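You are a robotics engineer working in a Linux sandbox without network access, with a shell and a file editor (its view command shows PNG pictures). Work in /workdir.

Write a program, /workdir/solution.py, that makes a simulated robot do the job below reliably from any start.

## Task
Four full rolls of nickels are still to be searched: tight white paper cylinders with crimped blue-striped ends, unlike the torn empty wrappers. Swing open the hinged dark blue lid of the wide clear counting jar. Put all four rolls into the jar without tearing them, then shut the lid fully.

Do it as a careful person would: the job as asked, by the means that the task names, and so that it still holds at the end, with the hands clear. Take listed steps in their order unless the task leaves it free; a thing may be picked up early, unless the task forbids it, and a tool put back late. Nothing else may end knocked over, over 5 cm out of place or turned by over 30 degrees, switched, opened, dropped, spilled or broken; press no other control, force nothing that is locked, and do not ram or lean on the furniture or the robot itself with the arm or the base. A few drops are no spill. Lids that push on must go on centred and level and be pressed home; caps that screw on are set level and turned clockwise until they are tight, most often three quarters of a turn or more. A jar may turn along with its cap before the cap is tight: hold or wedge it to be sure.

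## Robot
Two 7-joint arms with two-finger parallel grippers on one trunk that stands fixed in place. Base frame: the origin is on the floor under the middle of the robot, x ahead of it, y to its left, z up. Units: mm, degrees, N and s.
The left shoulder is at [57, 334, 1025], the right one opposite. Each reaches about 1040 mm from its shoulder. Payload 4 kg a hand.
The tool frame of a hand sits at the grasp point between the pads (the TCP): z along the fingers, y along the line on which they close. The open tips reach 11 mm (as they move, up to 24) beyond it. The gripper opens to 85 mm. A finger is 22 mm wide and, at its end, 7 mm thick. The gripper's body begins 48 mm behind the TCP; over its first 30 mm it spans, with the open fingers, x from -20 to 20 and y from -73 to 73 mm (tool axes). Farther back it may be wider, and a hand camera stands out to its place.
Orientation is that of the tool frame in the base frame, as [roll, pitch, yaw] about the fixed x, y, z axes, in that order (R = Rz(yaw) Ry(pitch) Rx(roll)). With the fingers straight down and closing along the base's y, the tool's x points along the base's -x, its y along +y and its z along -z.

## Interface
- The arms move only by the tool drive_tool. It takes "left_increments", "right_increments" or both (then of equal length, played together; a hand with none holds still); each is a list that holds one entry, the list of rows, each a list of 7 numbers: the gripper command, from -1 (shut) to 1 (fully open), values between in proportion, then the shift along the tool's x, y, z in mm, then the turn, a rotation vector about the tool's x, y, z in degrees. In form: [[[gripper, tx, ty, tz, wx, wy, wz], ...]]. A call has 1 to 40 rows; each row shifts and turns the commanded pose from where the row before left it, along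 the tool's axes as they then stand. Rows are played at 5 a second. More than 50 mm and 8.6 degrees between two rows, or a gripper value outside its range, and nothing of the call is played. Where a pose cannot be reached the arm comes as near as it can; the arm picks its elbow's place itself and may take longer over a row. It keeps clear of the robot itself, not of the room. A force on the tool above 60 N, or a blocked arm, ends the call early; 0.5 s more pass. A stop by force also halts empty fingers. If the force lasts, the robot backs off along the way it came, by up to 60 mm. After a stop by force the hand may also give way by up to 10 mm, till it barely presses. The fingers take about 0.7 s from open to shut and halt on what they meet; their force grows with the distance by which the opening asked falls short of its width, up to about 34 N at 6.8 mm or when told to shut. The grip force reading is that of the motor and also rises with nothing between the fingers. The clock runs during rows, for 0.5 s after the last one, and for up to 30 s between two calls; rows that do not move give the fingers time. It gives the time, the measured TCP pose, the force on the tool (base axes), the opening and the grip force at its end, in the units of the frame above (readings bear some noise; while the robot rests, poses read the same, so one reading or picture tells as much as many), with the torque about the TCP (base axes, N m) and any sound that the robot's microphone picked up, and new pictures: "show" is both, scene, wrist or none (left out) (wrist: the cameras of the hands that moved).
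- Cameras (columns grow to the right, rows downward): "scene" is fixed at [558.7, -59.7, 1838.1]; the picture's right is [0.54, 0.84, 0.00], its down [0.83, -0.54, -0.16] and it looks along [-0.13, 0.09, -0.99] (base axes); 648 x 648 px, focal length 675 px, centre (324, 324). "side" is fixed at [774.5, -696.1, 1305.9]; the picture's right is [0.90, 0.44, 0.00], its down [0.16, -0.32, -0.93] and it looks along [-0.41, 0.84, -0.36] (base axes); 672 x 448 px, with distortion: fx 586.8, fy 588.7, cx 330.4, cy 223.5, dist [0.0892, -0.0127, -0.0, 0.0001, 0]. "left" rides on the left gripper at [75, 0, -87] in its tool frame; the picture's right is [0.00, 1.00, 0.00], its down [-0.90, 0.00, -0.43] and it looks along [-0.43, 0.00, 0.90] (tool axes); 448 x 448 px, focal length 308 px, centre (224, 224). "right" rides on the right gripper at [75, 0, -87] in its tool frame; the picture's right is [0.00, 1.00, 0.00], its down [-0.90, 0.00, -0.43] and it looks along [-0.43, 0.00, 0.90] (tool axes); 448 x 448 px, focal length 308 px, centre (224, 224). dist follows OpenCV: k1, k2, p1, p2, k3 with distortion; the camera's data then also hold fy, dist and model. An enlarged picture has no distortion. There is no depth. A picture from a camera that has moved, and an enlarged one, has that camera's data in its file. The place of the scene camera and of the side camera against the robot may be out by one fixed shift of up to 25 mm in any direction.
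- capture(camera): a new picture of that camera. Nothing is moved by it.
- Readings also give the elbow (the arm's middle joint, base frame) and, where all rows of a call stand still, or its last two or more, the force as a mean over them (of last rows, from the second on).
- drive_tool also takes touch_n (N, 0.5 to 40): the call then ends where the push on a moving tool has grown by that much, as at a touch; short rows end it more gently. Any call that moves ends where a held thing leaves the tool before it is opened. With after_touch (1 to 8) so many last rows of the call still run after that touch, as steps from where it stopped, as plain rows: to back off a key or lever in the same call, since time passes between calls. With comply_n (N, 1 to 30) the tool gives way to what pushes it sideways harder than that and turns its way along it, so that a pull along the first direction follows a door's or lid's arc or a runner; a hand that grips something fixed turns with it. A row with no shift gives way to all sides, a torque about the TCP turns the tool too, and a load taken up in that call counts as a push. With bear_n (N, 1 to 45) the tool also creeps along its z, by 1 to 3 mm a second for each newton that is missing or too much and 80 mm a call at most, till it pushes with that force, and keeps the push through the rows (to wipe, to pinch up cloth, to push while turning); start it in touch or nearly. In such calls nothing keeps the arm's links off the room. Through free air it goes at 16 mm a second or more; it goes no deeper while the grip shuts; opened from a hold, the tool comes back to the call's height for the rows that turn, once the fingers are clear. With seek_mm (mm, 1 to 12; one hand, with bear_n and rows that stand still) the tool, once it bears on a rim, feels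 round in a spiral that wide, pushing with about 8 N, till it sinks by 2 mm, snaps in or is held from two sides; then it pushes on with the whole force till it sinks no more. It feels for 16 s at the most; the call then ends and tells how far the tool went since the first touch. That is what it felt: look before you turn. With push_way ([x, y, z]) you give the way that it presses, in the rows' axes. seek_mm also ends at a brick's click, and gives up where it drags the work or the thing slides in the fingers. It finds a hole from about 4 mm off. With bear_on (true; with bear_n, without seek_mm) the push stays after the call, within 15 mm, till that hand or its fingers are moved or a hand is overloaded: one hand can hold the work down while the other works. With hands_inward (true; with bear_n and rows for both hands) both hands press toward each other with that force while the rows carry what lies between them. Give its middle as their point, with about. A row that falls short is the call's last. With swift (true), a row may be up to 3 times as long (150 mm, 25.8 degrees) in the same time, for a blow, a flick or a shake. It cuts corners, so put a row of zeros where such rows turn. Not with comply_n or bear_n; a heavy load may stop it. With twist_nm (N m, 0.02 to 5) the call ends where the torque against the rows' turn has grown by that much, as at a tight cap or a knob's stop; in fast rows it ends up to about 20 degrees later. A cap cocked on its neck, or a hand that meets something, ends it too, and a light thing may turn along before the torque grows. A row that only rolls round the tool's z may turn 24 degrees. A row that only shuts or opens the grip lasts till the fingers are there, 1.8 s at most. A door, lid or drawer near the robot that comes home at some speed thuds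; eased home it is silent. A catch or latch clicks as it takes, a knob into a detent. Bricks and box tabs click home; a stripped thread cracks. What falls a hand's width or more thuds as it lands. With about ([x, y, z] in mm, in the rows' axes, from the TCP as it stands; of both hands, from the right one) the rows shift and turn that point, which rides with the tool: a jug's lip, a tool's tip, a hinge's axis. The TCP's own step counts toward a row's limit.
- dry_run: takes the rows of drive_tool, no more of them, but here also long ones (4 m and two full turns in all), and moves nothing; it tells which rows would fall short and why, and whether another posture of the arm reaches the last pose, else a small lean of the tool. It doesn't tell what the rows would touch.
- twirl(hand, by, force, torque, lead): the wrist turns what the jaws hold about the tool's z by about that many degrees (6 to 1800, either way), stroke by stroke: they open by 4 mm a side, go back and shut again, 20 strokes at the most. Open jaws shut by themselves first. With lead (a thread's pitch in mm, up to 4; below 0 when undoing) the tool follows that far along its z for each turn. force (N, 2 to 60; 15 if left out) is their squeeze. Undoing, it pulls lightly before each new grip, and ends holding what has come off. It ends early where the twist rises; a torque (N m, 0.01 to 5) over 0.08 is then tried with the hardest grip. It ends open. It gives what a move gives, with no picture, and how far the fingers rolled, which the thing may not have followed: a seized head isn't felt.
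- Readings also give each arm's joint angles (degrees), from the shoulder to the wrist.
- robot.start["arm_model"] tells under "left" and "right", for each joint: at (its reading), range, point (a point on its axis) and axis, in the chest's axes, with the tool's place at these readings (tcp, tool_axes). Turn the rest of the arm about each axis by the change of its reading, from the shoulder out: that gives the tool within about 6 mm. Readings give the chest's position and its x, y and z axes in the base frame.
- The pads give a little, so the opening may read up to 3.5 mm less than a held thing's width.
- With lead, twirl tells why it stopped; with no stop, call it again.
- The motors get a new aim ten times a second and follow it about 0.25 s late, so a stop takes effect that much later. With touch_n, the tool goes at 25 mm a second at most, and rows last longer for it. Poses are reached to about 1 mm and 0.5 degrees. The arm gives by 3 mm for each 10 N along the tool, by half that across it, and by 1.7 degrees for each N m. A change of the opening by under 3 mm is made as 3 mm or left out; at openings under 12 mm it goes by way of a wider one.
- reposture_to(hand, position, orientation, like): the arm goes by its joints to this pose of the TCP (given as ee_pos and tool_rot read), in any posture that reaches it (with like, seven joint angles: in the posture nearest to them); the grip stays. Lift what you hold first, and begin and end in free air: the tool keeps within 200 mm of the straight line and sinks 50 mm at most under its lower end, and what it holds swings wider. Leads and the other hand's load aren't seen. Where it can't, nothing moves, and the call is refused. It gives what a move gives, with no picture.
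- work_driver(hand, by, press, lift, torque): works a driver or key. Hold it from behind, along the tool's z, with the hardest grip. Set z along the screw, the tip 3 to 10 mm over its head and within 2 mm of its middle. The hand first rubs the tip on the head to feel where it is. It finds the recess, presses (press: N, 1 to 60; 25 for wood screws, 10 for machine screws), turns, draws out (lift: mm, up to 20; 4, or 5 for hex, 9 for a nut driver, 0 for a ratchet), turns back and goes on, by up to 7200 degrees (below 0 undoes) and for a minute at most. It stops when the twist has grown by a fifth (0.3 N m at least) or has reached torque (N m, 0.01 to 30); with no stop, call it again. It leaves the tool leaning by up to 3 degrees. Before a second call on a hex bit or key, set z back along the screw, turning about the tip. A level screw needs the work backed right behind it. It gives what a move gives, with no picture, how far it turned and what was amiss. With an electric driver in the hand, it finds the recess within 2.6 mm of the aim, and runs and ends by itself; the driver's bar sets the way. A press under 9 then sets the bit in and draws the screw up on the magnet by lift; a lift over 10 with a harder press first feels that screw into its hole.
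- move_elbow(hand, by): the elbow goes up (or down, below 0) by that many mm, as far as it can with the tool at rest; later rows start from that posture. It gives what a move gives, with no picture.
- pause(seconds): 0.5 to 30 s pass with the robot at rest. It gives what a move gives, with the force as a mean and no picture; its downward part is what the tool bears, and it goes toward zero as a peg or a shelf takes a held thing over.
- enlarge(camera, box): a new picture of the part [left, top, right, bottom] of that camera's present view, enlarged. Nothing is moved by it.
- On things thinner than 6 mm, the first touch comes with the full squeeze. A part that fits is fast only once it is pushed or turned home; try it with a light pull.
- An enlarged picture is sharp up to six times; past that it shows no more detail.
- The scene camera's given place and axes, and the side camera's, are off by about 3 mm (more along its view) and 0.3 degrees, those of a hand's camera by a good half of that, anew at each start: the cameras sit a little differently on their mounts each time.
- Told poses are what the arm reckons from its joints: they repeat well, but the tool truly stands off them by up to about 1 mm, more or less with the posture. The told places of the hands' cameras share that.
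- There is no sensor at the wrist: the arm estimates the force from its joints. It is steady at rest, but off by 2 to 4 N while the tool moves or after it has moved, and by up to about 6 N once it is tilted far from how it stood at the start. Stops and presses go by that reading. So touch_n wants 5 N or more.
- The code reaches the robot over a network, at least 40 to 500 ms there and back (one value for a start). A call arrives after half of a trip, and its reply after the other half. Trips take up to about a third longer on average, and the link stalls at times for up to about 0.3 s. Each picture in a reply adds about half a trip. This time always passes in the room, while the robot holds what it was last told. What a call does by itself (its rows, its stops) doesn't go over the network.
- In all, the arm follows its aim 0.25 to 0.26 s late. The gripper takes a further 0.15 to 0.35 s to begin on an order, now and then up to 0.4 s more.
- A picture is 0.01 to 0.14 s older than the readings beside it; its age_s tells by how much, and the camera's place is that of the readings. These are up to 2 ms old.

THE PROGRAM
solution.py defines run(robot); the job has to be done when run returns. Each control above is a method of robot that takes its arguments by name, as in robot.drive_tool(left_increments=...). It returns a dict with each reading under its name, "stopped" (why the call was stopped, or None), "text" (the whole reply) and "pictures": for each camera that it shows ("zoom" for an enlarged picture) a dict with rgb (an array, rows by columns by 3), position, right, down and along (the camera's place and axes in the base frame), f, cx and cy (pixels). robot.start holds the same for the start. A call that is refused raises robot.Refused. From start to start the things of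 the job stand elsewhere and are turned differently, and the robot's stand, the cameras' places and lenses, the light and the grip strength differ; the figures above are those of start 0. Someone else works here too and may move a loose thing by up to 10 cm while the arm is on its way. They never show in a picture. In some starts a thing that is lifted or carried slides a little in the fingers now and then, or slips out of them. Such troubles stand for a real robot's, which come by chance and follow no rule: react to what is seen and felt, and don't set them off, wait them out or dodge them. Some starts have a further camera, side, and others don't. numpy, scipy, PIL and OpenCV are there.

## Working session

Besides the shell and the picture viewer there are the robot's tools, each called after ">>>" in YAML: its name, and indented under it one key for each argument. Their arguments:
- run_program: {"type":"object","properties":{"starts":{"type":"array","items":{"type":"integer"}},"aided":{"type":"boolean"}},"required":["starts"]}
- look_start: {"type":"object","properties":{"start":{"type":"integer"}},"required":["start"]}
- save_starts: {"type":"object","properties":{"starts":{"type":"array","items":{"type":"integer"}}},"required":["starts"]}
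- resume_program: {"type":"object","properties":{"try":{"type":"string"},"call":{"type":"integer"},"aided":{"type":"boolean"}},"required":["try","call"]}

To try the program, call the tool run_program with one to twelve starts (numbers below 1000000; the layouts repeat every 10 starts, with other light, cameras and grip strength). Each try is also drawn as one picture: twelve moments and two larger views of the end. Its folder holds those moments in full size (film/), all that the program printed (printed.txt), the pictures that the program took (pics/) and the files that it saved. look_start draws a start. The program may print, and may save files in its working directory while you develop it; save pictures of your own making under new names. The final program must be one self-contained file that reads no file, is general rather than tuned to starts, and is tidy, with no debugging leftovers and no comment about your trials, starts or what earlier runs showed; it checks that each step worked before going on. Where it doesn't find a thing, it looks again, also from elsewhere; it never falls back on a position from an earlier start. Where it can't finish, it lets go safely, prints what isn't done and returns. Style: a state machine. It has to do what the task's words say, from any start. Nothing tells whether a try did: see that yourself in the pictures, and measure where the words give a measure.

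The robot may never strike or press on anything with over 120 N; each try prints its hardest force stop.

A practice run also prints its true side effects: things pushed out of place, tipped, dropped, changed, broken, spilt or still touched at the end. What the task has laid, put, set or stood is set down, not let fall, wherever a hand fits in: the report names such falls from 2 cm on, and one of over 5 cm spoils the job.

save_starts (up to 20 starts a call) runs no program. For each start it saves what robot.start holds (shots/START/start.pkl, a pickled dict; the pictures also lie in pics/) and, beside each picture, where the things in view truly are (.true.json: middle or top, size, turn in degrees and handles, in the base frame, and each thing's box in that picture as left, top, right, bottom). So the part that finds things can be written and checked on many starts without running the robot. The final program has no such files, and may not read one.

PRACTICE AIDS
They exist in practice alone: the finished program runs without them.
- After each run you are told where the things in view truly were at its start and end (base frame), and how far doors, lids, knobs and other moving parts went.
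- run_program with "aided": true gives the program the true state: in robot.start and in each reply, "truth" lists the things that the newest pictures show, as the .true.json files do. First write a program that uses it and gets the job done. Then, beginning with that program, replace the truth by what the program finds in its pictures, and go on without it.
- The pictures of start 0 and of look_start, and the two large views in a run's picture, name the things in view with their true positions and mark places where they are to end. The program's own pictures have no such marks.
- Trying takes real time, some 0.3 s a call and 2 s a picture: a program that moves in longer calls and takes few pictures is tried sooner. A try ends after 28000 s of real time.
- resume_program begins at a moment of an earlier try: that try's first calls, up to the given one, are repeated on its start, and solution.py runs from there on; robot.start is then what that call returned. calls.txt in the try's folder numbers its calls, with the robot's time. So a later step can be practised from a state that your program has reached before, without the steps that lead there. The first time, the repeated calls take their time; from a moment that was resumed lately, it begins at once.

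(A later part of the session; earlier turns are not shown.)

>>> run_program:
  starts: [100,101,102,103,104,105,106,107,108,109]

```text
start 100: the program ran to its end; ended at 423 s after 210 calls; force stops 0; side effects: none; picture: runs/029_start100/film.png
truly, at the start (base frame, mm): counting jar lid middle [447.0, -128.0, 897.0], turned to -0.0 degrees (shut 0.0, open 110.0); nickel roll middle [710.0, 81.0, 774.0], turned -90.0 degrees; counting jar middle [448.0, -128.0, 825.0], turned -95.0 degrees; nickel roll middle [715.0, 191.0, 774.0], turned -90.0 degrees; nickel roll middle [580.0, 80.0, 800.0], turned -90.0 degrees; nickel roll middle [580.0, 200.0, 800.0], turned -90.0 degrees; jar reset button middle [478.0, -131.0, 904.0], slid to -0.0 (shut 0.0, open 2.0); crimped wrapper end middle [580.0, 80.0, 833.0], turned -90.0 degrees; crimped wrapper end middle [580.0, 200.0, 833.0], turned -90.0 degrees
truly, at the end (base frame, mm): counting jar lid middle [447.0, -128.0, 897.0], turned to -0.0 degrees (shut 0.0, open 110.0); nickel roll middle [431.0, -141.0, 804.0], turned 42.0 degrees; counting jar middle [448.0, -128.0, 825.0], turned -95.0 degrees; nickel roll middle [464.0, -115.0, 804.0], turned -120.0 degrees; nickel roll middle [435.0, -111.0, 804.0], turned -45.0 degrees; nickel roll middle [460.0, -145.0, 804.0], turned 151.0 degrees
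truly, parts that move: counting jar lid turns from 0 (shut) to 110 (open) degrees: -0 at the start, -0 to 110 on the way, -0 at the end; jar reset button slides from 0 (shut) to 2 (open) mm: -0 at the start, -0 to -0 on the way, -0 at the end; right coin feeler slides from 0 (shut) to 5 (open) mm: -0 at the start, -0 to -0 on the way, -0 at the end; left coin feeler slides from 0 (shut) to 5 (open) mm: -0 at the start, -0 to -0 on the way, -0 at the end; small loupe lens turns from 0 (shut) to -170 (open) degrees: -0 at the start, -0 to -0 on the way, -0 at the end
Done: all four rolls are in the jar and its lid is shut.

start 101: the program ran to its end; ended at 364 s after 191 calls; force stops 0; side effects: none; picture: runs/029_start101/film.png
truly, at the start (base frame, mm): counting jar lid middle [444.0, -137.0, 897.0], turned to -0.0 degrees (shut 0.0, open 110.0); nickel roll middle [660.0, -19.0, 774.0], turned -90.0 degrees; counting jar middle [444.0, -138.0, 825.0], turned -162.0 degrees; nickel roll middle [665.0, 91.0, 774.0], turned -90.0 degrees; nickel roll middle [530.0, -20.0, 800.0], turned -90.0 degrees; nickel roll middle [530.0, 100.0, 800.0], turned -90.0 degrees; jar reset button middle [453.0, -167.0, 904.0], slid to -0.0 (shut 0.0, open 2.0); crimped wrapper end middle [530.0, 100.0, 833.0], turned -90.0 degrees; crimped wrapper end middle [530.0, -20.0, 833.0], turned -90.0 degrees; crimped wrapper end middle [632.0, 91.0, 774.0], turned -90.0 degrees; crimped wrapper end middle [627.0, -19.0, 774.0], turned -90.0 degrees
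truly, at the end (base frame, mm): counting jar lid middle [444.0, -137.0, 897.0], turned to -0.0 degrees (shut 0.0, open 110.0); nickel roll middle [455.0, -118.0, 804.0], turned -45.0 degrees; counting jar middle [444.0, -139.0, 825.0], turned -162.0 degrees; nickel roll middle [436.0, -163.0, 804.0], turned -30.0 degrees; nickel roll middle [465.0, -150.0, 804.0], turned -120.0 degrees; nickel roll middle [422.0, -131.0, 804.0], turned 92.0 degrees; jar reset button middle [453.0, -167.0, 904.0], slid to -0.0 (shut 0.0, open 2.0)
truly, parts that move: counting jar lid turns from 0 (shut) to 110 (open) degrees: -0 at the start, -0 to 110 on the way, -0 at the end; jar reset button slides from 0 (shut) to 2 (open) mm: -0 at the start, -0 to -0 on the way, -0 at the end; right coin feeler slides from 0 (shut) to 5 (open) mm: -0 at the start, -0 to -0 on the way, -0 at the end; left coin feeler slides from 0 (shut) to 5 (open) mm: -0 at the start, -0 to -0 on the way, -0 at the end
Done: all four rolls are in the jar and its lid is shut.

start 102: the program ran to its end; ended at 406 s after 208 calls; force stops 0; side effects: none; picture: runs/029_start102/film.png
truly, at the start (base frame, mm): counting jar lid middle [457.0, -255.0, 897.0], turned to -0.0 degrees (shut 0.0, open 110.0); nickel roll middle [660.0, 31.0, 774.0], turned -90.0 degrees; counting jar middle [456.0, -255.0, 825.0], turned 79.0 degrees; nickel roll middle [665.0, 141.0, 774.0], turned -90.0 degrees; nickel roll middle [530.0, 30.0, 800.0], turned -90.0 degrees; nickel roll middle [530.0, 150.0, 800.0], turned -90.0 degrees; jar reset button middle [426.0, -250.0, 904.0], slid to -0.0 (shut 0.0, open 2.0); crimped wrapper end middle [530.0, 30.0, 833.0], turned -90.0 degrees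; crimped wrapper end middle [530.0, 150.0, 833.0], turned -90.0 degrees
truly, at the end (base frame, mm): counting jar lid middle [455.0, -255.0, 897.0], turned to -0.0 degrees (shut 0.0, open 110.0); nickel roll middle [436.0, -268.0, 804.0], turned -92.0 degrees; counting jar middle [454.0, -255.0, 825.0], turned 77.0 degrees; nickel roll middle [473.0, -245.0, 804.0], turned -135.0 degrees; nickel roll middle [464.0, -273.0, 804.0], turned -151.0 degrees; nickel roll middle [443.0, -234.0, 804.0], turned 58.0 degrees; left coin feeler middle [452.0, -266.0, 895.0], slid to -0.0 (shut 0.0, open 5.0); jar reset button middle [425.0, -248.0, 904.0], slid to -0.0 (shut 0.0, open 2.0); right coin feeler middle [457.0, -244.0, 895.0], slid to -0.0 (shut 0.0, open 5.0); crimped wrapper end middle [464.0, -273.0, 837.0], turned -151.0 degrees; crimped wrapper end middle [436.0, -268.0, 837.0], turned -92.0 degrees; crimped wrapper end middle [473.0, -245.0, 837.0], turned -135.0 degrees; crimped wrapper end middle [443.0, -234.0, 837.0], turned 58.0 degrees
truly, parts that move: counting jar lid turns from 0 (shut) to 110 (open) degrees: -0 at the start, -0 to 110 on the way, -0 at the end; jar reset button slides from 0 (shut) to 2 (open) mm: -0 at the start, -0 to -0 on the way, -0 at the end; left coin feeler slides from 0 (shut) to 5 (open) mm: -0 at the start, -0 to -0 on the way, -0 at the end; right coin feeler slides from 0 (shut) to 5 (open) mm: -0 at the start, -0 to -0 on the way, -0 at the end
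Done: all four rolls are in the jar and its lid is shut.

start 103: the program ran to its end; ended at 401 s after 196 calls; force stops 0; side effects: none; picture: runs/029_start103/film.png
truly, at the start (base frame, mm): counting jar lid middle [408.0, -88.0, 897.0], turned to -0.0 degrees (shut 0.0, open 110.0); nickel roll middle [610.0, 31.0, 774.0], turned -90.0 degrees; counting jar middle [408.0, -87.0, 825.0], turned 6.0 degrees; nickel roll middle [615.0, 141.0, 774.0], turned -90.0 degrees; nickel roll middle [480.0, 30.0, 800.0], turned -90.0 degrees; nickel roll middle [480.0, 150.0, 800.0], turned -90.0 degrees; jar reset button middle [405.0, -57.0, 904.0], slid to -0.0 (shut 0.0, open 2.0); crimped wrapper end middle [480.0, 150.0, 833.0], turned -90.0 degrees; crimped wrapper end middle [480.0, 30.0, 833.0], turned -90.0 degrees; nickel middle [630.0, -240.0, 765.0], turned -90.0 degrees; nickel middle [630.0, -267.0, 765.0], turned -40.0 degrees; nickel middle [630.0, -294.0, 765.0], turned 10.0 degrees; coin tray middle [645.0, -270.0, 773.0], turned -90.0 degrees; nickel middle [658.0, -240.0, 765.0], turned 60.0 degrees; crimped wrapper end middle [577.0, 31.0, 774.0], turned -90.0 degrees
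truly, at the end (base frame, mm): counting jar lid middle [408.0, -87.0, 897.0], turned to -0.0 degrees (shut 0.0, open 110.0); nickel roll middle [421.0, -68.0, 804.0], turned 0.0 degrees; counting jar middle [408.0, -86.0, 825.0], turned 6.0 degrees; nickel roll middle [393.0, -106.0, 804.0], turned 14.0 degrees; nickel roll middle [388.0, -69.0, 804.0], turned 120.0 degrees; nickel roll middle [426.0, -99.0, 804.0], turned -106.0 degrees; index card middle [625.0, -440.0, 760.0], turned -90.0 degrees
truly, parts that move: counting jar lid turns from 0 (shut) to 110 (open) degrees: -0 at the start, -0 to 110 on the way, -0 at the end; jar reset button slides from 0 (shut) to 2 (open) mm: -0 at the start, -0 to -0 on the way, -0 at the end; left coin feeler slides from 0 (shut) to 5 (open) mm: -0 at the start, -0 to -0 on the way, -0 at the end; right coin feeler slides from 0 (shut) to 5 (open) mm: -0 at the start, -0 to -0 on the way, -0 at the end
Done: all four rolls are in the jar and its lid is shut.

start 104: the program ran to its end; ended at 409 s after 192 calls; force stops 0; side effects: none; picture: runs/029_start104/film.png
truly, at the start (base frame, mm): counting jar lid middle [454.0, -236.0, 897.0], turned to -0.0 degrees (shut 0.0, open 110.0); nickel roll middle [660.0, -19.0, 774.0], turned -90.0 degrees; counting jar middle [455.0, -235.0, 825.0], turned -33.0 degrees; nickel roll middle [665.0, 91.0, 774.0], turned -90.0 degrees; nickel roll middle [530.0, -20.0, 800.0], turned -90.0 degrees; nickel roll middle [530.0, 100.0, 800.0], turned -90.0 degrees; crimped wrapper end middle [530.0, 100.0, 833.0], turned -90.0 degrees; crimped wrapper end middle [530.0, -20.0, 833.0], turned -90.0 degrees; jar reset button middle [471.0, -210.0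, 904.0], slid to -0.0 (shut 0.0, open 2.0); crimped wrapper end middle [632.0, 91.0, 774.0], turned -90.0 degrees; crimped wrapper end middle [627.0, -19.0, 774.0], turned -90.0 degrees
truly, at the end (base frame, mm): counting jar lid middle [454.0, -236.0, 897.0], turned to -0.0 degrees (shut 0.0, open 110.0); nickel roll middle [479.0, -229.0, 804.0], turned -116.0 degrees; counting jar middle [455.0, -235.0, 825.0], turned -33.0 degrees; nickel roll middle [433.0, -240.0, 804.0], turned -89.0 degrees; nickel roll middle [460.0, -255.0, 804.0], turned -135.0 degrees; nickel roll middle [452.0, -214.0, 804.0], turned 45.0 degrees; right coin feeler middle [464.0, -241.0, 895.0], slid to -0.0 (shut 0.0, open 5.0); left coin feeler middle [445.0, -228.0, 895.0], slid to -0.0 (shut 0.0, open 5.0); jar reset button middle [471.0, -210.0, 904.0], slid to -0.0 (shut 0.0, open 2.0); crimped wrapper end middle [460.0, -255.0, 837.0], turned -135.0 degrees; crimped wrapper end middle [433.0, -240.0, 837.0], turned -89.0 degrees; crimped wrapper end middle [479.0, -229.0, 837.0], turned -116.0 degrees; crimped wrapper end middle [452.0, -214.0, 837.0], turned 45.0 degrees
truly, parts that move: counting jar lid turns from 0 (shut) to 110 (open) degrees: -0 at the start, -0 to 110 on the way, -0 at the end; jar reset button slides from 0 (shut) to 2 (open) mm: -0 at the start, -0 to -0 on the way, -0 at the end; left coin feeler slides from 0 (shut) to 5 (open) mm: -0 at the start, -0 to -0 on the way, -0 at the end; right coin feeler slides from 0 (shut) to 5 (open) mm: -0 at the start, -0 to -0 on the way, -0 at the end
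Done: all four rolls are in the jar and its lid is shut.

start 105: the program ran to its end; ended at 388 s after 203 calls; force stops 0; side effects: none; picture: runs/029_start105/film.png
truly, at the start (base frame, mm): counting jar lid middle [487.0, -31.0, 897.0], turned to -0.0 degrees (shut 0.0, open 110.0); nickel roll middle [710.0, 31.0, 774.0], turned -90.0 degrees; counting jar middle [487.0, -32.0, 825.0], turned 165.0 degrees; nickel roll middle [715.0, 141.0, 774.0], turned -90.0 degrees; nickel roll middle [580.0, 30.0, 800.0], turned -90.0 degrees; nickel roll middle [580.0, 150.0, 800.0], turned -90.0 degrees; jar reset button middle [479.0, -61.0, 904.0], slid to -0.0 (shut 0.0, open 2.0); crimped wrapper end middle [580.0, 150.0, 833.0], turned -90.0 degrees; crimped wrapper end middle [580.0, 30.0, 833.0], turned -90.0 degrees
truly, at the end (base frame, mm): counting jar lid middle [487.0, -31.0, 897.0], turned to -0.0 degrees (shut 0.0, open 110.0); nickel roll middle [468.0, -44.0, 804.0], turned -71.0 degrees; counting jar middle [487.0, -32.0, 825.0], turned 165.0 degrees; nickel roll middle [476.0, -15.0, 804.0], turned -90.0 degrees; nickel roll middle [507.0, -21.0, 804.0], turned -91.0 degrees; nickel roll middle [499.0, -54.0, 804.0], turned -180.0 degrees
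truly, parts that move: counting jar lid turns from 0 (shut) to 110 (open) degrees: -0 at the start, -0 to 110 on the way, -0 at the end; jar reset button slides from 0 (shut) to 2 (open) mm: -0 at the start, -0 to -0 on the way, -0 at the end; right coin feeler slides from 0 (shut) to 5 (open) mm: -0 at the start, -0 to -0 on the way, -0 at the end; left coin feeler slides from 0 (shut) to 5 (open) mm: -0 at the start, -0 to -0 on the way, -0 at the end; small loupe lens turns from 0 (shut) to -170 (open) degrees: -0 at the start, -0 to -0 on the way, -0 at the end
Done: all four rolls are in the jar and its lid is shut.

start 106: the program ran to its end; ended at 401 s after 192 calls; force stops 0; side effects: none; picture: runs/029_start106/film.png
truly, at the start (base frame, mm): counting jar lid middle [521.0, -186.0, 897.0], turned to -0.0 degrees (shut 0.0, open 110.0); nickel roll middle [660.0, -19.0, 774.0], turned -90.0 degrees; counting jar middle [520.0, -187.0, 825.0], turned 130.0 degrees; nickel roll middle [665.0, 91.0, 774.0], turned -90.0 degrees; nickel roll middle [530.0, -20.0, 800.0], turned -90.0 degrees; nickel roll middle [530.0, 100.0, 800.0], turned -90.0 degrees; jar reset button middle [497.0, -206.0, 904.0], slid to -0.0 (shut 0.0, open 2.0); crimped wrapper end middle [530.0, 100.0, 833.0], turned -90.0 degrees; crimped wrapper end middle [530.0, -20.0, 833.0], turned -90.0 degrees
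truly, at the end (base frame, mm): counting jar lid middle [521.0, -187.0, 897.0], turned to -0.0 degrees (shut 0.0, open 110.0); nickel roll middle [496.0, -186.0, 804.0], turned -94.0 degrees; counting jar middle [520.0, -187.0, 825.0], turned 129.0 degrees; nickel roll middle [518.0, -211.0, 804.0], turned -15.0 degrees; nickel roll middle [544.0, -190.0, 804.0], turned -29.0 degrees; nickel roll middle [521.0, -165.0, 804.0], turned 0.0 degrees; jar reset button middle [497.0, -206.0, 904.0], slid to -0.0 (shut 0.0, open 2.0); left coin feeler middle [527.0, -196.0, 895.0], slid to -0.0 (shut 0.0, open 5.0); right coin feeler middle [513.0, -178.0, 895.0], slid to -0.0 (shut 0.0, open 5.0)
truly, parts that move: counting jar lid turns from 0 (shut) to 110 (open) degrees: -0 at the start, -0 to 110 on the way, -0 at the end; jar reset button slides from 0 (shut) to 2 (open) mm: -0 at the start, -0 to -0 on the way, -0 at the end; right coin feeler slides from 0 (shut) to 5 (open) mm: -0 at the start, -0 to -0 on the way, -0 at the end; left coin feeler slides from 0 (shut) to 5 (open) mm: -0 at the start, -0 to -0 on the way, -0 at the end
Done: all four rolls are in the jar and its lid is shut.

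start 107: the program ran to its end; ended at 559 s after 314 calls; force stops 0; side effects: none; picture: runs/029_start107/film.png
truly, at the start (base frame, mm): counting jar lid middle [508.0, -66.0, 897.0], turned to -0.0 degrees (shut 0.0, open 110.0); nickel roll middle [710.0, 31.0, 774.0], turned -90.0 degrees; counting jar middle [507.0, -67.0, 825.0], turned 118.0 degrees; nickel roll middle [715.0, 141.0, 774.0], turned -90.0 degrees; nickel roll middle [580.0, 30.0, 800.0], turned -90.0 degrees; nickel roll middle [580.0, 150.0, 800.0], turned -90.0 degrees; jar reset button middle [480.0, -81.0, 904.0], slid to -0.0 (shut 0.0, open 2.0); crimped wrapper end middle [580.0, 150.0, 833.0], turned -90.0 degrees; crimped wrapper end middle [580.0, 30.0, 833.0], turned -90.0 degrees; crimped wrapper end middle [682.0, 141.0, 774.0], turned -90.0 degrees; crimped wrapper end middle [677.0, 31.0, 774.0], turned -90.0 degrees
truly, at the end (base frame, mm): counting jar lid middle [434.0, -105.0, 947.0], turned to 110.0 degrees (shut 0.0, open 110.0); nickel roll middle [663.0, 31.0, 773.0], turned -66.0 degrees; counting jar middle [507.0, -67.0, 825.0], turned 117.0 degrees; nickel roll middle [487.0, -60.0, 804.0], turned -14.0 degrees; nickel roll middle [529.0, -73.0, 804.0], turned -45.0 degrees; nickel roll middle [516.0, -46.0, 804.0], turned -21.0 degrees
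truly, parts that move: counting jar lid turns from 0 (shut) to 110 (open) degrees: -0 at the start, -0 to 110 on the way, 110 at the end; jar reset button slides from 0 (shut) to 2 (open) mm: -0 at the start, -0 to -0 on the way, -0 at the end; right coin feeler slides from 0 (shut) to 5 (open) mm: -0 at the start, -0 to -0 on the way, -0 at the end; left coin feeler slides from 0 (shut) to 5 (open) mm: -0 at the start, -0 to -0 on the way, -0 at the end
put_in_jar: the roll slipped out of the left hand
stand_up: the roll slipped out of the left hand
take_roll: neither hand can take the roll to the jar
take_roll: neither hand can take the roll to the jar
take_roll: neither hand can take the roll to the jar
take_roll: neither hand can take the roll to the jar
take_roll: neither hand can take the roll to the jar
take_roll: neither hand can take the roll to the jar
take_roll: neither hand can take the roll to the jar
take_roll: neither hand can take the roll to the jar
take_roll: neither hand can take the roll to the jar
take_roll: neither hand can take the roll to the jar
take_roll: neither hand can take the roll to the jar
take_roll: neither hand can take the roll to the jar
take_roll: neither hand can take the roll to the jar
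Not done: 3 of 4 rolls are known to be in the jar, and its lid is not shut.

start 108: the program ran to its end; ended at 410 s after 213 calls; force stops 0; side effects: none; picture: runs/029_start108/film.png
truly, at the start (base frame, mm): counting jar lid middle [536.0, -217.0, 897.0], turned to -0.0 degrees (shut 0.0, open 110.0); nickel roll middle [660.0, 31.0, 774.0], turned -90.0 degrees; counting jar middle [536.0, -218.0, 825.0], turned 173.0 degrees; nickel roll middle [665.0, 141.0, 774.0], turned -90.0 degrees; nickel roll middle [530.0, 30.0, 800.0], turned -90.0 degrees; nickel roll middle [530.0, 150.0, 800.0], turned -90.0 degrees; jar reset button middle [533.0, -248.0, 904.0], slid to -0.0 (shut 0.0, open 2.0); crimped wrapper end middle [530.0, 30.0, 833.0], turned -90.0 degrees; crimped wrapper end middle [530.0, 150.0, 833.0], turned -90.0 degrees
truly, at the end (base frame, mm): counting jar lid middle [536.0, -217.0, 897.0], turned to -0.0 degrees (shut 0.0, open 110.0); nickel roll middle [520.0, -231.0, 804.0], turned 103.0 degrees; counting jar middle [536.0, -218.0, 825.0], turned 173.0 degrees; nickel roll middle [552.0, -235.0, 804.0], turned 30.0 degrees; nickel roll middle [523.0, -200.0, 804.0], turned 45.0 degrees; nickel roll middle [552.0, -203.0, 804.0], turned -135.0 degrees; jar reset button middle [533.0, -248.0, 904.0], slid to -0.0 (shut 0.0, open 2.0); right coin feeler middle [525.0, -217.0, 895.0], slid to -0.0 (shut 0.0, open 5.0); left coin feeler middle [547.0, -219.0, 895.0], slid to -0.0 (shut 0.0, open 5.0); crimped wrapper end middle [520.0, -231.0, 837.0], turned 103.0 degrees; crimped wrapper end middle [552.0, -235.0, 837.0], turned 30.0 degrees
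truly, parts that move: counting jar lid turns from 0 (shut) to 110 (open) degrees: -0 at the start, -0 to 110 on the way, -0 at the end; jar reset button slides from 0 (shut) to 2 (open) mm: -0 at the start, -0 to -0 on the way, -0 at the end; right coin feeler slides from 0 (shut) to 5 (open) mm: -0 at the start, -0 to -0 on the way, -0 at the end; left coin feeler slides from 0 (shut) to 5 (open) mm: -0 at the start, -0 to -0 on the way, -0 at the end
put_in_jar: the roll slipped out of the right hand
Done: all four rolls are in the jar and its lid is shut.

start 109: the program ran to its end; ended at 539 s after 266 calls; force stops 0; side effects: none; picture: runs/029_start109/film.png
truly, at the start (base frame, mm): counting jar lid middle [487.0, -18.0, 897.0], turned to -0.0 degrees (shut 0.0, open 110.0); nickel roll middle [660.0, 81.0, 774.0], turned -90.0 degrees; counting jar middle [488.0, -19.0, 825.0], turned -146.0 degrees; nickel roll middle [665.0, 191.0, 774.0], turned -90.0 degrees; nickel roll middle [530.0, 80.0, 800.0], turned -90.0 degrees; nickel roll middle [530.0, 200.0, 800.0], turned -90.0 degrees; jar reset button middle [505.0, -44.0, 904.0], slid to -0.0 (shut 0.0, open 2.0); crimped wrapper end middle [530.0, 200.0, 833.0], turned -90.0 degrees; crimped wrapper end middle [530.0, 80.0, 833.0], turned -90.0 degrees; nickel middle [680.0, -190.0, 765.0], turned -90.0 degrees; nickel middle [680.0, -217.0, 765.0], turned -40.0 degrees; nickel middle [680.0, -244.0, 765.0], turned 10.0 degrees; crimped wrapper end middle [627.0, 81.0, 774.0], turned -90.0 degrees; coin tray middle [695.0, -220.0, 773.0], turned -90.0 degrees
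truly, at the end (base frame, mm): counting jar lid middle [488.0, -19.0, 897.0], turned to -0.0 degrees (shut 0.0, open 110.0); nickel roll middle [486.0, -40.0, 804.0], turned -139.0 degrees; counting jar middle [488.0, -20.0, 825.0], turned -147.0 degrees; nickel roll middle [468.0, -16.0, 804.0], turned -102.0 degrees; nickel roll middle [495.0, 4.0, 804.0], turned -75.0 degrees; nickel roll middle [511.0, -25.0, 804.0], turned 132.0 degrees
truly, parts that move: counting jar lid turns from 0 (shut) to 110 (open) degrees: -0 at the start, -0 to 110 on the way, -0 at the end; jar reset button slides from 0 (shut) to 2 (open) mm: -0 at the start, -0 to -0 on the way, -0 at the end; right coin feeler slides from 0 (shut) to 5 (open) mm: -0 at the start, -0 to -0 on the way, -0 at the end; left coin feeler slides from 0 (shut) to 5 (open) mm: -0 at the start, -0 to -0 on the way, -0 at the end; small loupe lens turns from 0 (shut) to -170 (open) degrees: -0 at the start, -0 to -0 on the way, -0 at the end
put_in_jar: the roll slipped out of the right hand
take_roll: the roll slipped out of the right hand
Done: all four rolls are in the jar and its lid is shut.
```

```bash
cd /workdir; ls; wc -l src/*.py solution.py; cat build.sh; ls runs | tail -5
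```

```text
__pycache__
base.py
build.sh
data.py
e1.py
e2.py
e3.py
e4.py
e5.py
final_v1.py
log.txt
mon.py
mont.py
o1.txt
o3.txt
pics
rect.py
rect2.py
rect3.py
runs
shots
solution.py
src
start0
summ.py
t1.py
t10.py
t11.py
t12.py
t13.py
t13b.py
t14.py
t15.py
t16.py
t17.py
t18.py
t2.py
t3.py
t4.py
t5.py
t6.py
t7.py
t8.py
t8b.py
t9.py
t_depth.py
t_plan.py
t_plan2.py
v
   262 src/a_geometry.py
   395 src/b_planning.py
    92 src/c_jar.py
   102 src/c_rolls.py
   107 src/c_view.py
   125 src/d_hand.py
   507 src/e_job.py
    10 src/z_behind.py
    16 src/z_dbg.py
    17 src/z_inject.py
    14 src/z_inject2.py
    60 src/z_log.py
    28 src/z_prelude.py
    17 src/z_swingdbg.py
    25 src/z_thud.py
    55 src/z_truth.py
  1590 solution.py
  3422 total
#!/bin/bash
cd /workdir/src && cat a_geometry.py b_planning.py c_view.py c_jar.py c_rolls.py d_hand.py e_job.py "$@" > ../solution.py && python -m py_compile ../solution.py && wc -l ../solution.py
029_start105
029_start106
029_start107
029_start108
029_start109
```

```bash
cd /workdir; cat src/e_job.py
```

```text
# ---------------------------------------------------------------- the job

class Job:
    """The state machine. Each state is a method that returns the next one."""

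    def __init__(self, robot):
        self.robot = robot
        self.hands = [Hand(robot, name) for name in ("right", "left")]
        self.hand = self.hands[0]
        self.offsets = {"scene": np.zeros(3)}
        self.ready = False
        self.table = None
        self.jar = None
        self.rolls = []            # rolls believed to be outside the jar
        self.inside = []           # rolls last seen standing in it
        self.count = 0             # rolls seen in it or let go in it
        self.searched = False      # no roll has gone astray since the last search
        self.spots = []            # bare places on which a roll can stand
        self.roll = None           # the roll that is being fetched
        self.doubted = None        # where the last check before a touch failed
        self.way_out = None        # the pose to draw back to if the present step fails
        self.empty_places = []     # where a roll was looked for in vain
        self.failed_grasps = []
        self.failed_slots = []
        self.swings = 0            # attempts at the present swing of the lid
        self.setbacks = 0

    def run(self):
        state = self.get_ready
        for _ in range(MOST_STATES):
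            try:
                state = state()
            except (Setback, self.robot.Refused) as setback:
                print(f"{state.__name__}: {setback}")
                self.setbacks += 1
                state = self.recover
            if state is None or self.setbacks > MOST_SETBACKS:
                break
        self.withdraw()
        self.report()

    # ------------------------------------------------------------ moving

    def obstacles(self, but=None, lid=None):
        """The distances to the things that are known; with `lid`, as if the lid stood at that angle."""
        jars = [] if self.jar is None else [self.jar if lid is None else replace(self.jar, lid=lid)]
        return [thing.distance for thing in jars + self.rolls if thing is not but]

    def travel(self, hand, pose, opening=None):
        """Bring a hand to a pose in free air; the other hand makes room first."""
        if hand is not self.hand:
            self.park()
            self.hand = hand
        floor = placed(hand.surface, [hand.pose, pose])[..., 2].min() - 25.0
        floor = floor - 40.0 if self.table is None else min(floor, self.table + 50.0)
        route = plan_route(hand, hand.pose, pose, hand.surface, self.obstacles() + [above(floor)])
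        if route is None:
            raise Setback(f"no free way for the {hand.name} hand")
        hand.insist(hand.take(route, 40.0 if hand.held is None else 30.0, 7.0, opening))
        hand.settle(pose)

    def park(self):
        """Take the working hand out of the way and out of the scene camera's view."""
        hand = self.hand
        if hand.misses(hand.rest):
            try:
                self.travel(hand, hand.rest)
            except Setback:
                hand.unwind()
        if hand.twisted:
            hand.unwind()

    def draw_back(self):
        """Leave the step that failed by the way the hand came, and note a roll that has slipped."""
        hand = self.hand
        if hand.held is not None and not hand.holds:
            below = standing_roll(np.r_[hand.carried().middle[:2], self.table])
            self.rolls = merged(self.rolls, self.outside([below]))
            self.searched = False
            hand.release(RELEASE_OPENING)
        if hand.held is None and hand.opening < RELEASE_OPENING:
            hand.grip(RELEASE_OPENING)
        if self.way_out is not None:
            hand.move(self.way_out, step=10.0)
        self.way_out = None

    def withdraw(self):
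        """Set down whatever is still held and take the hands clear."""
        for step in (self.draw_back, self.stand_up, self.lower_and_release, self.park):
            try:
                if self.hand.held is not None or step in (self.draw_back, self.park):
                    step()
            except (Setback, self.robot.Refused) as setback:
                print(f"{step.__name__}: {setback}")

    def lower_and_release(self):
        hand = self.hand
        start, drop = hand.pose, hand.carried().surface()[:, 2].min() - self.table
        hand.move(shifted(start, -(drop + 5.0) * UP), step=5.0, touch_n=6.0)
        hand.release(RELEASE_OPENING)
        hand.move(start)

    def report(self):
        shut = self.jar is not None and self.jar.lid < LID_AJAR
        if self.jar is None:
            print("Not done: the jar was not found.")
        elif self.count >= ROLL_COUNT and not self.rolls and shut:
            print("Done: all four rolls are in the jar and its lid is shut.")
        else:
            print(f"Not done: {self.count} of {ROLL_COUNT} rolls are known to be in the jar,"
                  f" and its lid is {'shut' if shut else 'not shut'}.")

    # ------------------------------------------------------------ looking

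    def capture(self, camera):
        return View(self.robot.capture(camera=camera)["pictures"][camera], self.offsets[camera])

    def close_up(self, camera, view, place, radius):
        """An enlarged picture of the part of a camera's view around a place."""
        half = min(radius * view.scale(place), view.size.min() / 2)
        middle = np.clip(view.pixels(place), half, view.size - half)
        box = np.r_[middle - half, middle + half].round().astype(int).tolist()
        return View(self.robot.enlarge(camera=camera, box=box)["pictures"]["zoom"], self.offsets[camera])

    def hand_view(self, place=None, radius=None):
        """A picture from the working hand, or a close-up, with the hand itself blanked out."""
        view = self.capture(self.hand.name)
        if place is not None:
            view = self.close_up(self.hand.name, view, place, radius)
        self.hand.hide_in(view)
        return view

    def overview(self):
        """A picture of the scene camera, which is calibrated on the jar as a hand has measured it."""
        self.park()
        view = self.capture("scene")
        seen = search_jar(self.close_up("scene", view, self.jar.rim, 170.0),
                          self.table + HEIGHT_DOUBT, self.jar.foot)
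        if seen is not None and length(self.jar.foot - seen.foot) < 45.0:
            view.place += self.jar.foot - seen.foot
            self.offsets["scene"] += view.axes @ (self.jar.foot - seen.foot)
        return view

    def look_at(self, place, distance, screen=None, change_hands=False):
        """Bring the handiest camera over a place. Tells whether one could get there."""
        hands = self.hands if self.hand.held is None else [self.hand]
        options = [(cost + (-3.0 if change_hands else 1.5) * (hand is not self.hand), hand, pose)
                   for hand in hands for cost, pose in plan_looks(hand, place, distance, screen)]
        for _, hand, pose in sorted(options, key=lambda option: option[0])[:40]:
            if hand.clearance(hand.surface, pose, self.obstacles() + [above(place[2])]) > 25.0:
                self.travel(hand, pose)
                return True
        return False

    def places_in_reach(self, height):
        """A coarse grid over the table in front of the robot, from its middle outward."""
        middle = np.r_[self.hand.trunk[:2], height] + 620.0 * AHEAD
        grid = level_grid(middle, 360.0, 180.0).reshape(-1, 3)
        return sorted(grid[abs(grid[:, 0] - middle[0]) < 200], key=lambda place: apart(place, middle))

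    def outside(self, rolls):
        return [roll for roll in rolls if apart(roll.middle, self.jar.foot) > JAR_RADIUS]

    def vain_looks(self, place):
        return sum(apart(place, empty) < 15.0 for empty in self.empty_places)

    def checked(self, passed, place):
        """Whether to go on after a check. A failed one is heeded once: a look from above then decides."""
        again = self.doubted is not None and apart(self.doubted, place) < 5.0
        self.doubted = None if passed or again else place
        return passed or again

    def jar_in_place(self):
        """Check, just before touching the jar, that it has not been moved."""
        view = self.hand_view()
        seen, contrasts = fit_jar(view, self.jar, shift=3.0, turn=0.0)
        sight, miss = unit(self.jar.rim - view.place), seen.foot - self.jar.foot
        miss -= (miss @ sight) * sight
        passed = agreement(np.hstack(contrasts), 0.35) > 0.33 and length(miss) < 5.0
        if passed:
            self.jar = replace(self.jar, foot=self.jar.foot + miss * [0.5, 0.5, 0.0])
        return self.checked(passed, self.jar.foot)

    def sight_jar(self):
        """Look for the jar around its last place: from over its mouth, then from high over its lid."""
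        tables = self.jar.foot[2] + HEIGHT_DOUBT if self.table is None else [self.table]
        for place, distance in ((self.jar.rim, 320.0), (self.jar.on_lid((HINGE_OFFSET, 0, 0)), 390.0)):
            if self.look_at(place, distance):
                jar = search_jar(self.hand_view(), tables, self.jar.foot)
                if jar is not None:
                    return jar
        return None

    def sight_roll(self, view, radius):
        """Update the rolls around the one being fetched, and return it if it is there."""
        seen = self.outside(search_rolls(view, np.r_[self.roll.middle[:2], self.table], radius))
        others = [roll for roll in self.rolls if roll is not self.roll]
        self.rolls = merged(seen, others)
        new = [roll for roll in seen if all(apart(roll.middle, other.middle) > 15.0 for other in others)]
        return min(new, key=lambda roll: apart(roll.middle, self.roll.middle), default=None)

    # ------------------------------------------------------------ choosing

    def choose_swing(self):
        """The easiest way to swing the lid; after one that failed, another."""
        options = plan_swings(self.hands, self.jar, self.obstacles(but=self.jar) + [above(self.table)])
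        if not options:
            raise Setback("neither hand can swing the lid")
        self.swings += 1
        return options[3 * (self.swings - 1) % len(options)][1]

    def deposit_costs(self):
        jar = replace(self.jar, lid=LID_OPEN)
        return {(hand, held): plan_deposit(hand, held, jar, self.inside, self.failed_slots)[0]
                for hand in self.hands for held in END_GRIPS}

    def standing_spots(self, roll, deposit_costs):
        """Free spots for a roll, each with the cost of getting it there and on into the jar."""
        obstacles, options = self.obstacles(but=roll, lid=LID_OPEN), []
        for spot in sorted(self.spots, key=lambda spot: apart(spot, roll.middle)):
            if (all(apart(spot, other) > 45.0 for other, _ in options)
                    and min(distance(spot + ROLL_RADIUS * UP) for distance in obstacles) > 45.0):
                onward = min(cost + plan_grasp(hand, held, standing_roll(spot), obstacles, self.table).cost
                             for (hand, held), cost in deposit_costs.items())
                options.append((spot, onward + apart(spot, roll.middle) / 200))
        return sorted(options, key=lambda option: option[1])

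    def grasps_on(self, roll, obstacles, shunned=()):
        for hand, (rank, held) in itertools.product(self.hands, enumerate(END_GRIPS + SIDE_GRIPS)):
            if roll.stands or held in SIDE_GRIPS:
                grasp = plan_grasp(hand, held, roll, obstacles, self.table, shunned)
                yield replace(grasp, cost=grasp.cost + 0.1 * rank + 0.7 * (hand is not self.hand))

    def behind_lid(self, roll):
        """Whether a roll is so much easier to take with the lid shut that it should be moved then."""
        opened, shut = (min(grasp.cost for grasp in self.grasps_on(roll, obstacles)) for obstacles in
                        ([replace(self.jar, lid=LID_OPEN).distance], self.obstacles(but=roll, lid=0.0)))
        return opened > shut + (6.0 if self.jar.is_open else 2.5)

    def choose_grasp(self, roll):
        """The best grasp on a roll with which it can also be put where it has to go."""
        obstacles, deposit_costs = self.obstacles(but=roll), self.deposit_costs()
        grasps = list(self.grasps_on(roll, obstacles, self.failed_grasps))
        direct = deposit_costs if self.jar.is_open else {}
        cost, best = min(((grasp.cost + direct.get((grasp.arm, grasp.held), np.inf), grasp)
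                          for grasp in grasps), key=lambda option: option[0])
        if cost > RESTAND_COST:
            spots = self.standing_spots(roll, deposit_costs)
            for grasp in sorted(grasps, key=lambda grasp: grasp.cost):
                if spots and grasp.cost + RESTAND_COST + spots[0][1] < cost:
                    rest = RESTAND_COST + plan_standing(grasp.arm, grasp.held, spots, obstacles, self.table)[0]
                    if grasp.cost + rest < cost:
                        cost, best = grasp.cost + rest, grasp
        if np.isinf(cost):
            raise Setback("neither hand can take the roll to the jar")
        return best

    # ------------------------------------------------------------ states

    def get_ready(self):
        """Calibrate each hand's camera on its own fingers, and clear the view of the table."""
        for hand in self.hands:
            self.offsets[hand.name] = np.zeros(3)
            self.offsets[hand.name] = camera_offset(self.capture(hand.name), hand.pose, hand.width)
        for hand in reversed(self.hands):
            self.hand = hand
            hand.unwind()
        self.ready = True
        return self.find_jar

    def find_jar(self):
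        """Search for the jar with the scene camera and then, if it is not seen, with a hand's."""
        tables = self.hand.trunk[2] + TABLE_LEVELS if self.table is None else [self.table]
        if self.hand.held is None:
            self.park()
        jar = search_jar(self.capture("scene"), tables)
        for place in self.places_in_reach(max(tables) + JAR_HEIGHT):
            if jar is None and self.look_at(place, 320.0):
                jar = search_jar(self.hand_view(), tables)
        if jar is None:
            raise Setback("the jar is nowhere to be seen")
        self.jar = jar
        return self.inspect_jar

    def inspect_jar(self):
        """Measure the jar from above, and see how its lid stands and what is in it."""
        jar = self.sight_jar()
        if jar is None:
            self.setbacks += 1
            return self.find_jar
        if apart(jar.foot, self.jar.foot) > 40.0:
            self.jar = jar
            return self.inspect_jar
        view = self.hand_view(jar.rim, 150.0)
        if self.table is None:
            jar = fit_jar(view, jar, rise=4.0)[0]
            self.table = jar.foot[2]
        swung = fit_jar(view, jar, swing=4.0)[0]
        self.jar = swung if LID_AJAR < swung.lid < LID_OPEN - LID_AJAR else fit_jar(view, jar)[0]
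        self.rolls = self.outside(self.rolls)
        if self.jar.is_open:
            seen = standing_rolls(view, self.jar.foot + JAR_FLOOR * UP, JAR_BORE)
            self.inside = [roll for roll in seen if apart(roll.middle, self.jar.foot) < JAR_BORE]
            self.count = max(self.count, len(self.inside))
        return self.decide

    def decide(self):
        """Choose the next step from what is held, where the rolls are and how the lid stands."""
        if self.hand.held is not None:
            return self.put_in_jar if self.jar.is_open and self.hand.held in END_GRIPS else self.stand_up
        if len(self.inside) >= ROLL_COUNT:
            self.rolls = []
        elif not self.searched and len(self.inside) + len(self.rolls) < ROLL_COUNT:
            return self.find_rolls
        if self.rolls:
            return self.choose_roll
        if self.jar.is_open:
            return self.shut_lid
        return self.open_lid if self.jar.lid > LID_AJAR else None

    def find_rolls(self):
        """Search the table with the scene camera and then, if that is not enough, with a hand's."""
        def add(view, place):
            found = self.outside(search_rolls(view, place, 135.0))
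            self.rolls = merged(self.rolls, [roll for roll in found if self.vain_looks(roll.middle) < 3])

        scene, self.rolls = self.overview(), []
        for place in self.places_in_reach(self.table):
            if len(self.inside) + len(self.rolls) < ROLL_COUNT and scene.shows(place, -100.0):
                add(self.close_up("scene", scene, place + 40 * UP, 145.0), place)
        for place in self.places_in_reach(self.table):
            if self.count + len(self.rolls) < ROLL_COUNT and self.look_at(place, 400.0):
                add(self.hand_view(place + 40 * UP, 135.0), place)
        self.spots += bare_spots(scene, self.jar, self.rolls)
        self.searched = True
        return self.decide

    def open_lid(self):
        """Catch the lid's tab between the fingers and swing the lid back to its stop."""
        swing = self.choose_swing()
        hand = swing.arm
        self.travel(hand, swing.at_tab(self.jar)[0], TAB_OPENING)
        if not self.jar_in_place():
            self.swings -= 1
            return self.inspect_jar
        _, beside, under = swing.at_tab(self.jar)
        poses, openings = swing.rising(self.jar)
        hand.rehearse(beside, under, *poses[::2], swing.at_edge(self.jar)[0])
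        self.way_out = beside
        hand.go(beside, step=10.0)
        hand.insist(hand.move(under, step=5.0, touch_n=8.0))
        hand.settle(under)
        self.jar = replace(self.jar, lid=LID_OPEN)
        self.swing_lid(poses, openings)
        hand.grip(GRASP_OPENINGS[0])
        hand.go(swing.at_edge(self.jar)[0])
        return self.confirm_swing(self.jar.lid)

    def shut_lid(self):
        """Take the lid off its stop and lower it on a finger till it lies on the rim."""
        swing = self.choose_swing()
        hand = swing.arm
        self.travel(hand, swing.at_edge(self.jar)[0], GRASP_OPENINGS[0])
        if not self.jar_in_place():
            self.swings -= 1
            return self.inspect_jar
        above, astride = swing.at_edge(self.jar)
        poses, openings = swing.falling(self.jar)
        clear, beside, under = swing.at_tab(self.jar)
        hand.rehearse(astride, *poses[::2], under, beside, clear)
        self.way_out = above
        hand.go(astride, step=10.0)
        hand.grip(openings[0])
        self.swing_lid(poses, openings)
        self.jar = replace(self.jar, lid=0.0)
        hand.go(under, step=1.5)
        hand.go(beside, clear)
        return self.confirm_swing(self.jar.lid)

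    def swing_lid(self, poses, openings):
        hand = self.hand
        ran = hand.follow(poses, openings)
        self.way_out = None if ran else backed_off(hand.pose, 60.0)
        hand.insist(ran)

    def confirm_swing(self, wanted):
        """Look whether the lid stands as it should now."""
        state = self.inspect_jar()
        if abs(self.jar.lid - wanted) <= (LID_OPEN - 95.0 if wanted else LID_AJAR):
            self.swings = 0
            return state
        raise Setback(f"the lid stands at {self.jar.lid:.0f} degrees")

    def choose_roll(self):
        """Standing and near rolls go first. Those behind the lid are moved while it is shut."""
        def priority(roll):
            failures = sum(apart(pose, roll.middle) < 40 for pose in self.failed_grasps)
            return failures // 2, not roll.stands, apart(roll.middle, self.jar.foot)

        for roll in sorted(self.rolls, key=priority):
            if self.behind_lid(roll) != self.jar.is_open:
                self.roll = roll
                return self.inspect_roll
        return self.shut_lid if self.jar.is_open else self.open_lid

    def inspect_roll(self):
        """Measure the chosen roll from above."""
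        place = self.roll.middle
        if not self.look_at(self.roll.top, 290.0, self.jar.distance, change_hands=self.vain_looks(place) > 0):
            self.failed_grasps.append(np.r_[place, 0, 0, 0])
            raise Setback("no camera gets over the roll")
        self.roll = self.sight_roll(self.hand_view(place, 125.0), 120.0)
        if self.roll is None:
            self.empty_places.append(place)
            self.searched = False
            return self.decide
        return self.take_roll if apart(self.roll.middle, place) < 50.0 else self.inspect_roll

    def take_roll(self):
        """Grasp the measured roll, after a last look from just above it, and lift it."""
        roll = self.roll
        self.failed_grasps.append(np.r_[roll.middle, 0, 0, 0])
        grasp = self.choose_grasp(roll)
        hand, self.failed_grasps[-1] = grasp.arm, grasp.pose
        self.travel(hand, backed_off(grasp.pose, HOVER), grasp.opening)
        seen = self.sight_roll(self.hand_view(roll.middle, 80.0), 70.0)
        passed = (seen is not None and apart(seen.middle, roll.middle) < 8.0
                  and abs(seen.axis @ roll.axis) > 0.98)
        if not self.checked(passed, roll.middle):
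            self.failed_grasps.pop()
            self.rolls = merged(self.rolls, [roll] if seen is None else [])
            return self.choose_roll
        roll = seen if passed else roll
        self.rolls = merged([roll], self.rolls)
        poses = grasp_poses(grasp.held, roll)
        pose, self.way_out = poses[pose_gaps(poses, grasp.pose).argmin()], hand.pose
        hand.rehearse(pose, shifted(pose, 25.0 * UP))
        hand.go(backed_off(pose, 50.0 if roll.stands else 35.0))
        if hand.move(pose, step=5.0, touch_n=8.0):
            hand.settle(pose)
        hand.insist(not hand.misses(pose))
        hand.grip(HOLD_OPENING)
        if not hand.holds:
            hand.grip(grasp.opening)
            raise Setback("the fingers did not shut on a roll")
        hand.held = grasp.held
        self.rolls.remove(roll)
        self.failed_grasps.pop()
        if roll.stands:
            self.spots.append(np.r_[roll.middle[:2], self.table])
        hand.go(shifted(pose, 25.0 * UP), step=8.0)
        self.way_out = None
        return self.decide

    def stand_up(self):
        """Stand the held roll on a bare spot, from which it can be taken by its end."""
        hand = self.hand
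        spots = self.standing_spots(hand.carried(), self.deposit_costs())
        _, pose = plan_standing(hand, hand.held, [(spot, min(cost, 50.0)) for spot, cost in spots],
                                self.obstacles(), self.table)
        if pose is None:
            raise Setback("there is no spot for the roll")
        self.travel(hand, shifted(pose, 40.0 * UP))
        self.way_out = backed_off(hand.pose, HOVER)
        hand.move(shifted(pose, -10.0 * UP), step=2.0, touch_n=6.0)
        self.rolls.append(standing_roll(np.r_[hand.carried().middle[:2], self.table]))
        hand.release(GRASP_OPENINGS[0])
        hand.go(backed_off(hand.pose, HOVER))
        self.way_out = None
        return self.choose_roll if self.jar.is_open else self.inspect_jar

    def put_in_jar(self):
        """Lower the held roll into a free quarter of the jar, as deep as the hand fits, and let go."""
        hand = self.hand
        _, pose = plan_deposit(hand, hand.held, self.jar, self.inside, self.failed_slots)
        if pose is None:
            return self.stand_up
        foot = self.jar.foot
        self.travel(hand, shifted(pose, 130.0 * UP))
        if not self.jar_in_place():
            return self.inspect_jar
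        pose = shifted(pose, self.jar.foot - foot)
        self.way_out = shifted(pose, 130.0 * UP)
        self.failed_slots.append(hand.carried().middle)
        hand.rehearse(self.way_out, pose)
        hand.settle(self.way_out)
        hand.move(pose, step=5.0, touch_n=7.0)
        if hand.holds and hand.misses(pose, 22.0):
            raise Setback("the roll met something on its way into the jar")
        self.count += 1
        hand.release(RELEASE_OPENING)
        hand.go(shifted(hand.pose, 70.0 * UP), step=12.0)
        self.way_out, self.failed_slots, self.searched = None, [], False
        return self.inspect_jar

    def recover(self):
        """Draw back from a step that failed, and look afresh."""
        self.draw_back()
        if self.hand.held is None or self.hand.twisted:
            self.park()
        if not self.ready:
            return self.get_ready
        return self.find_jar if self.table is None else self.inspect_jar


def run(robot):
    Job(robot).run()
```

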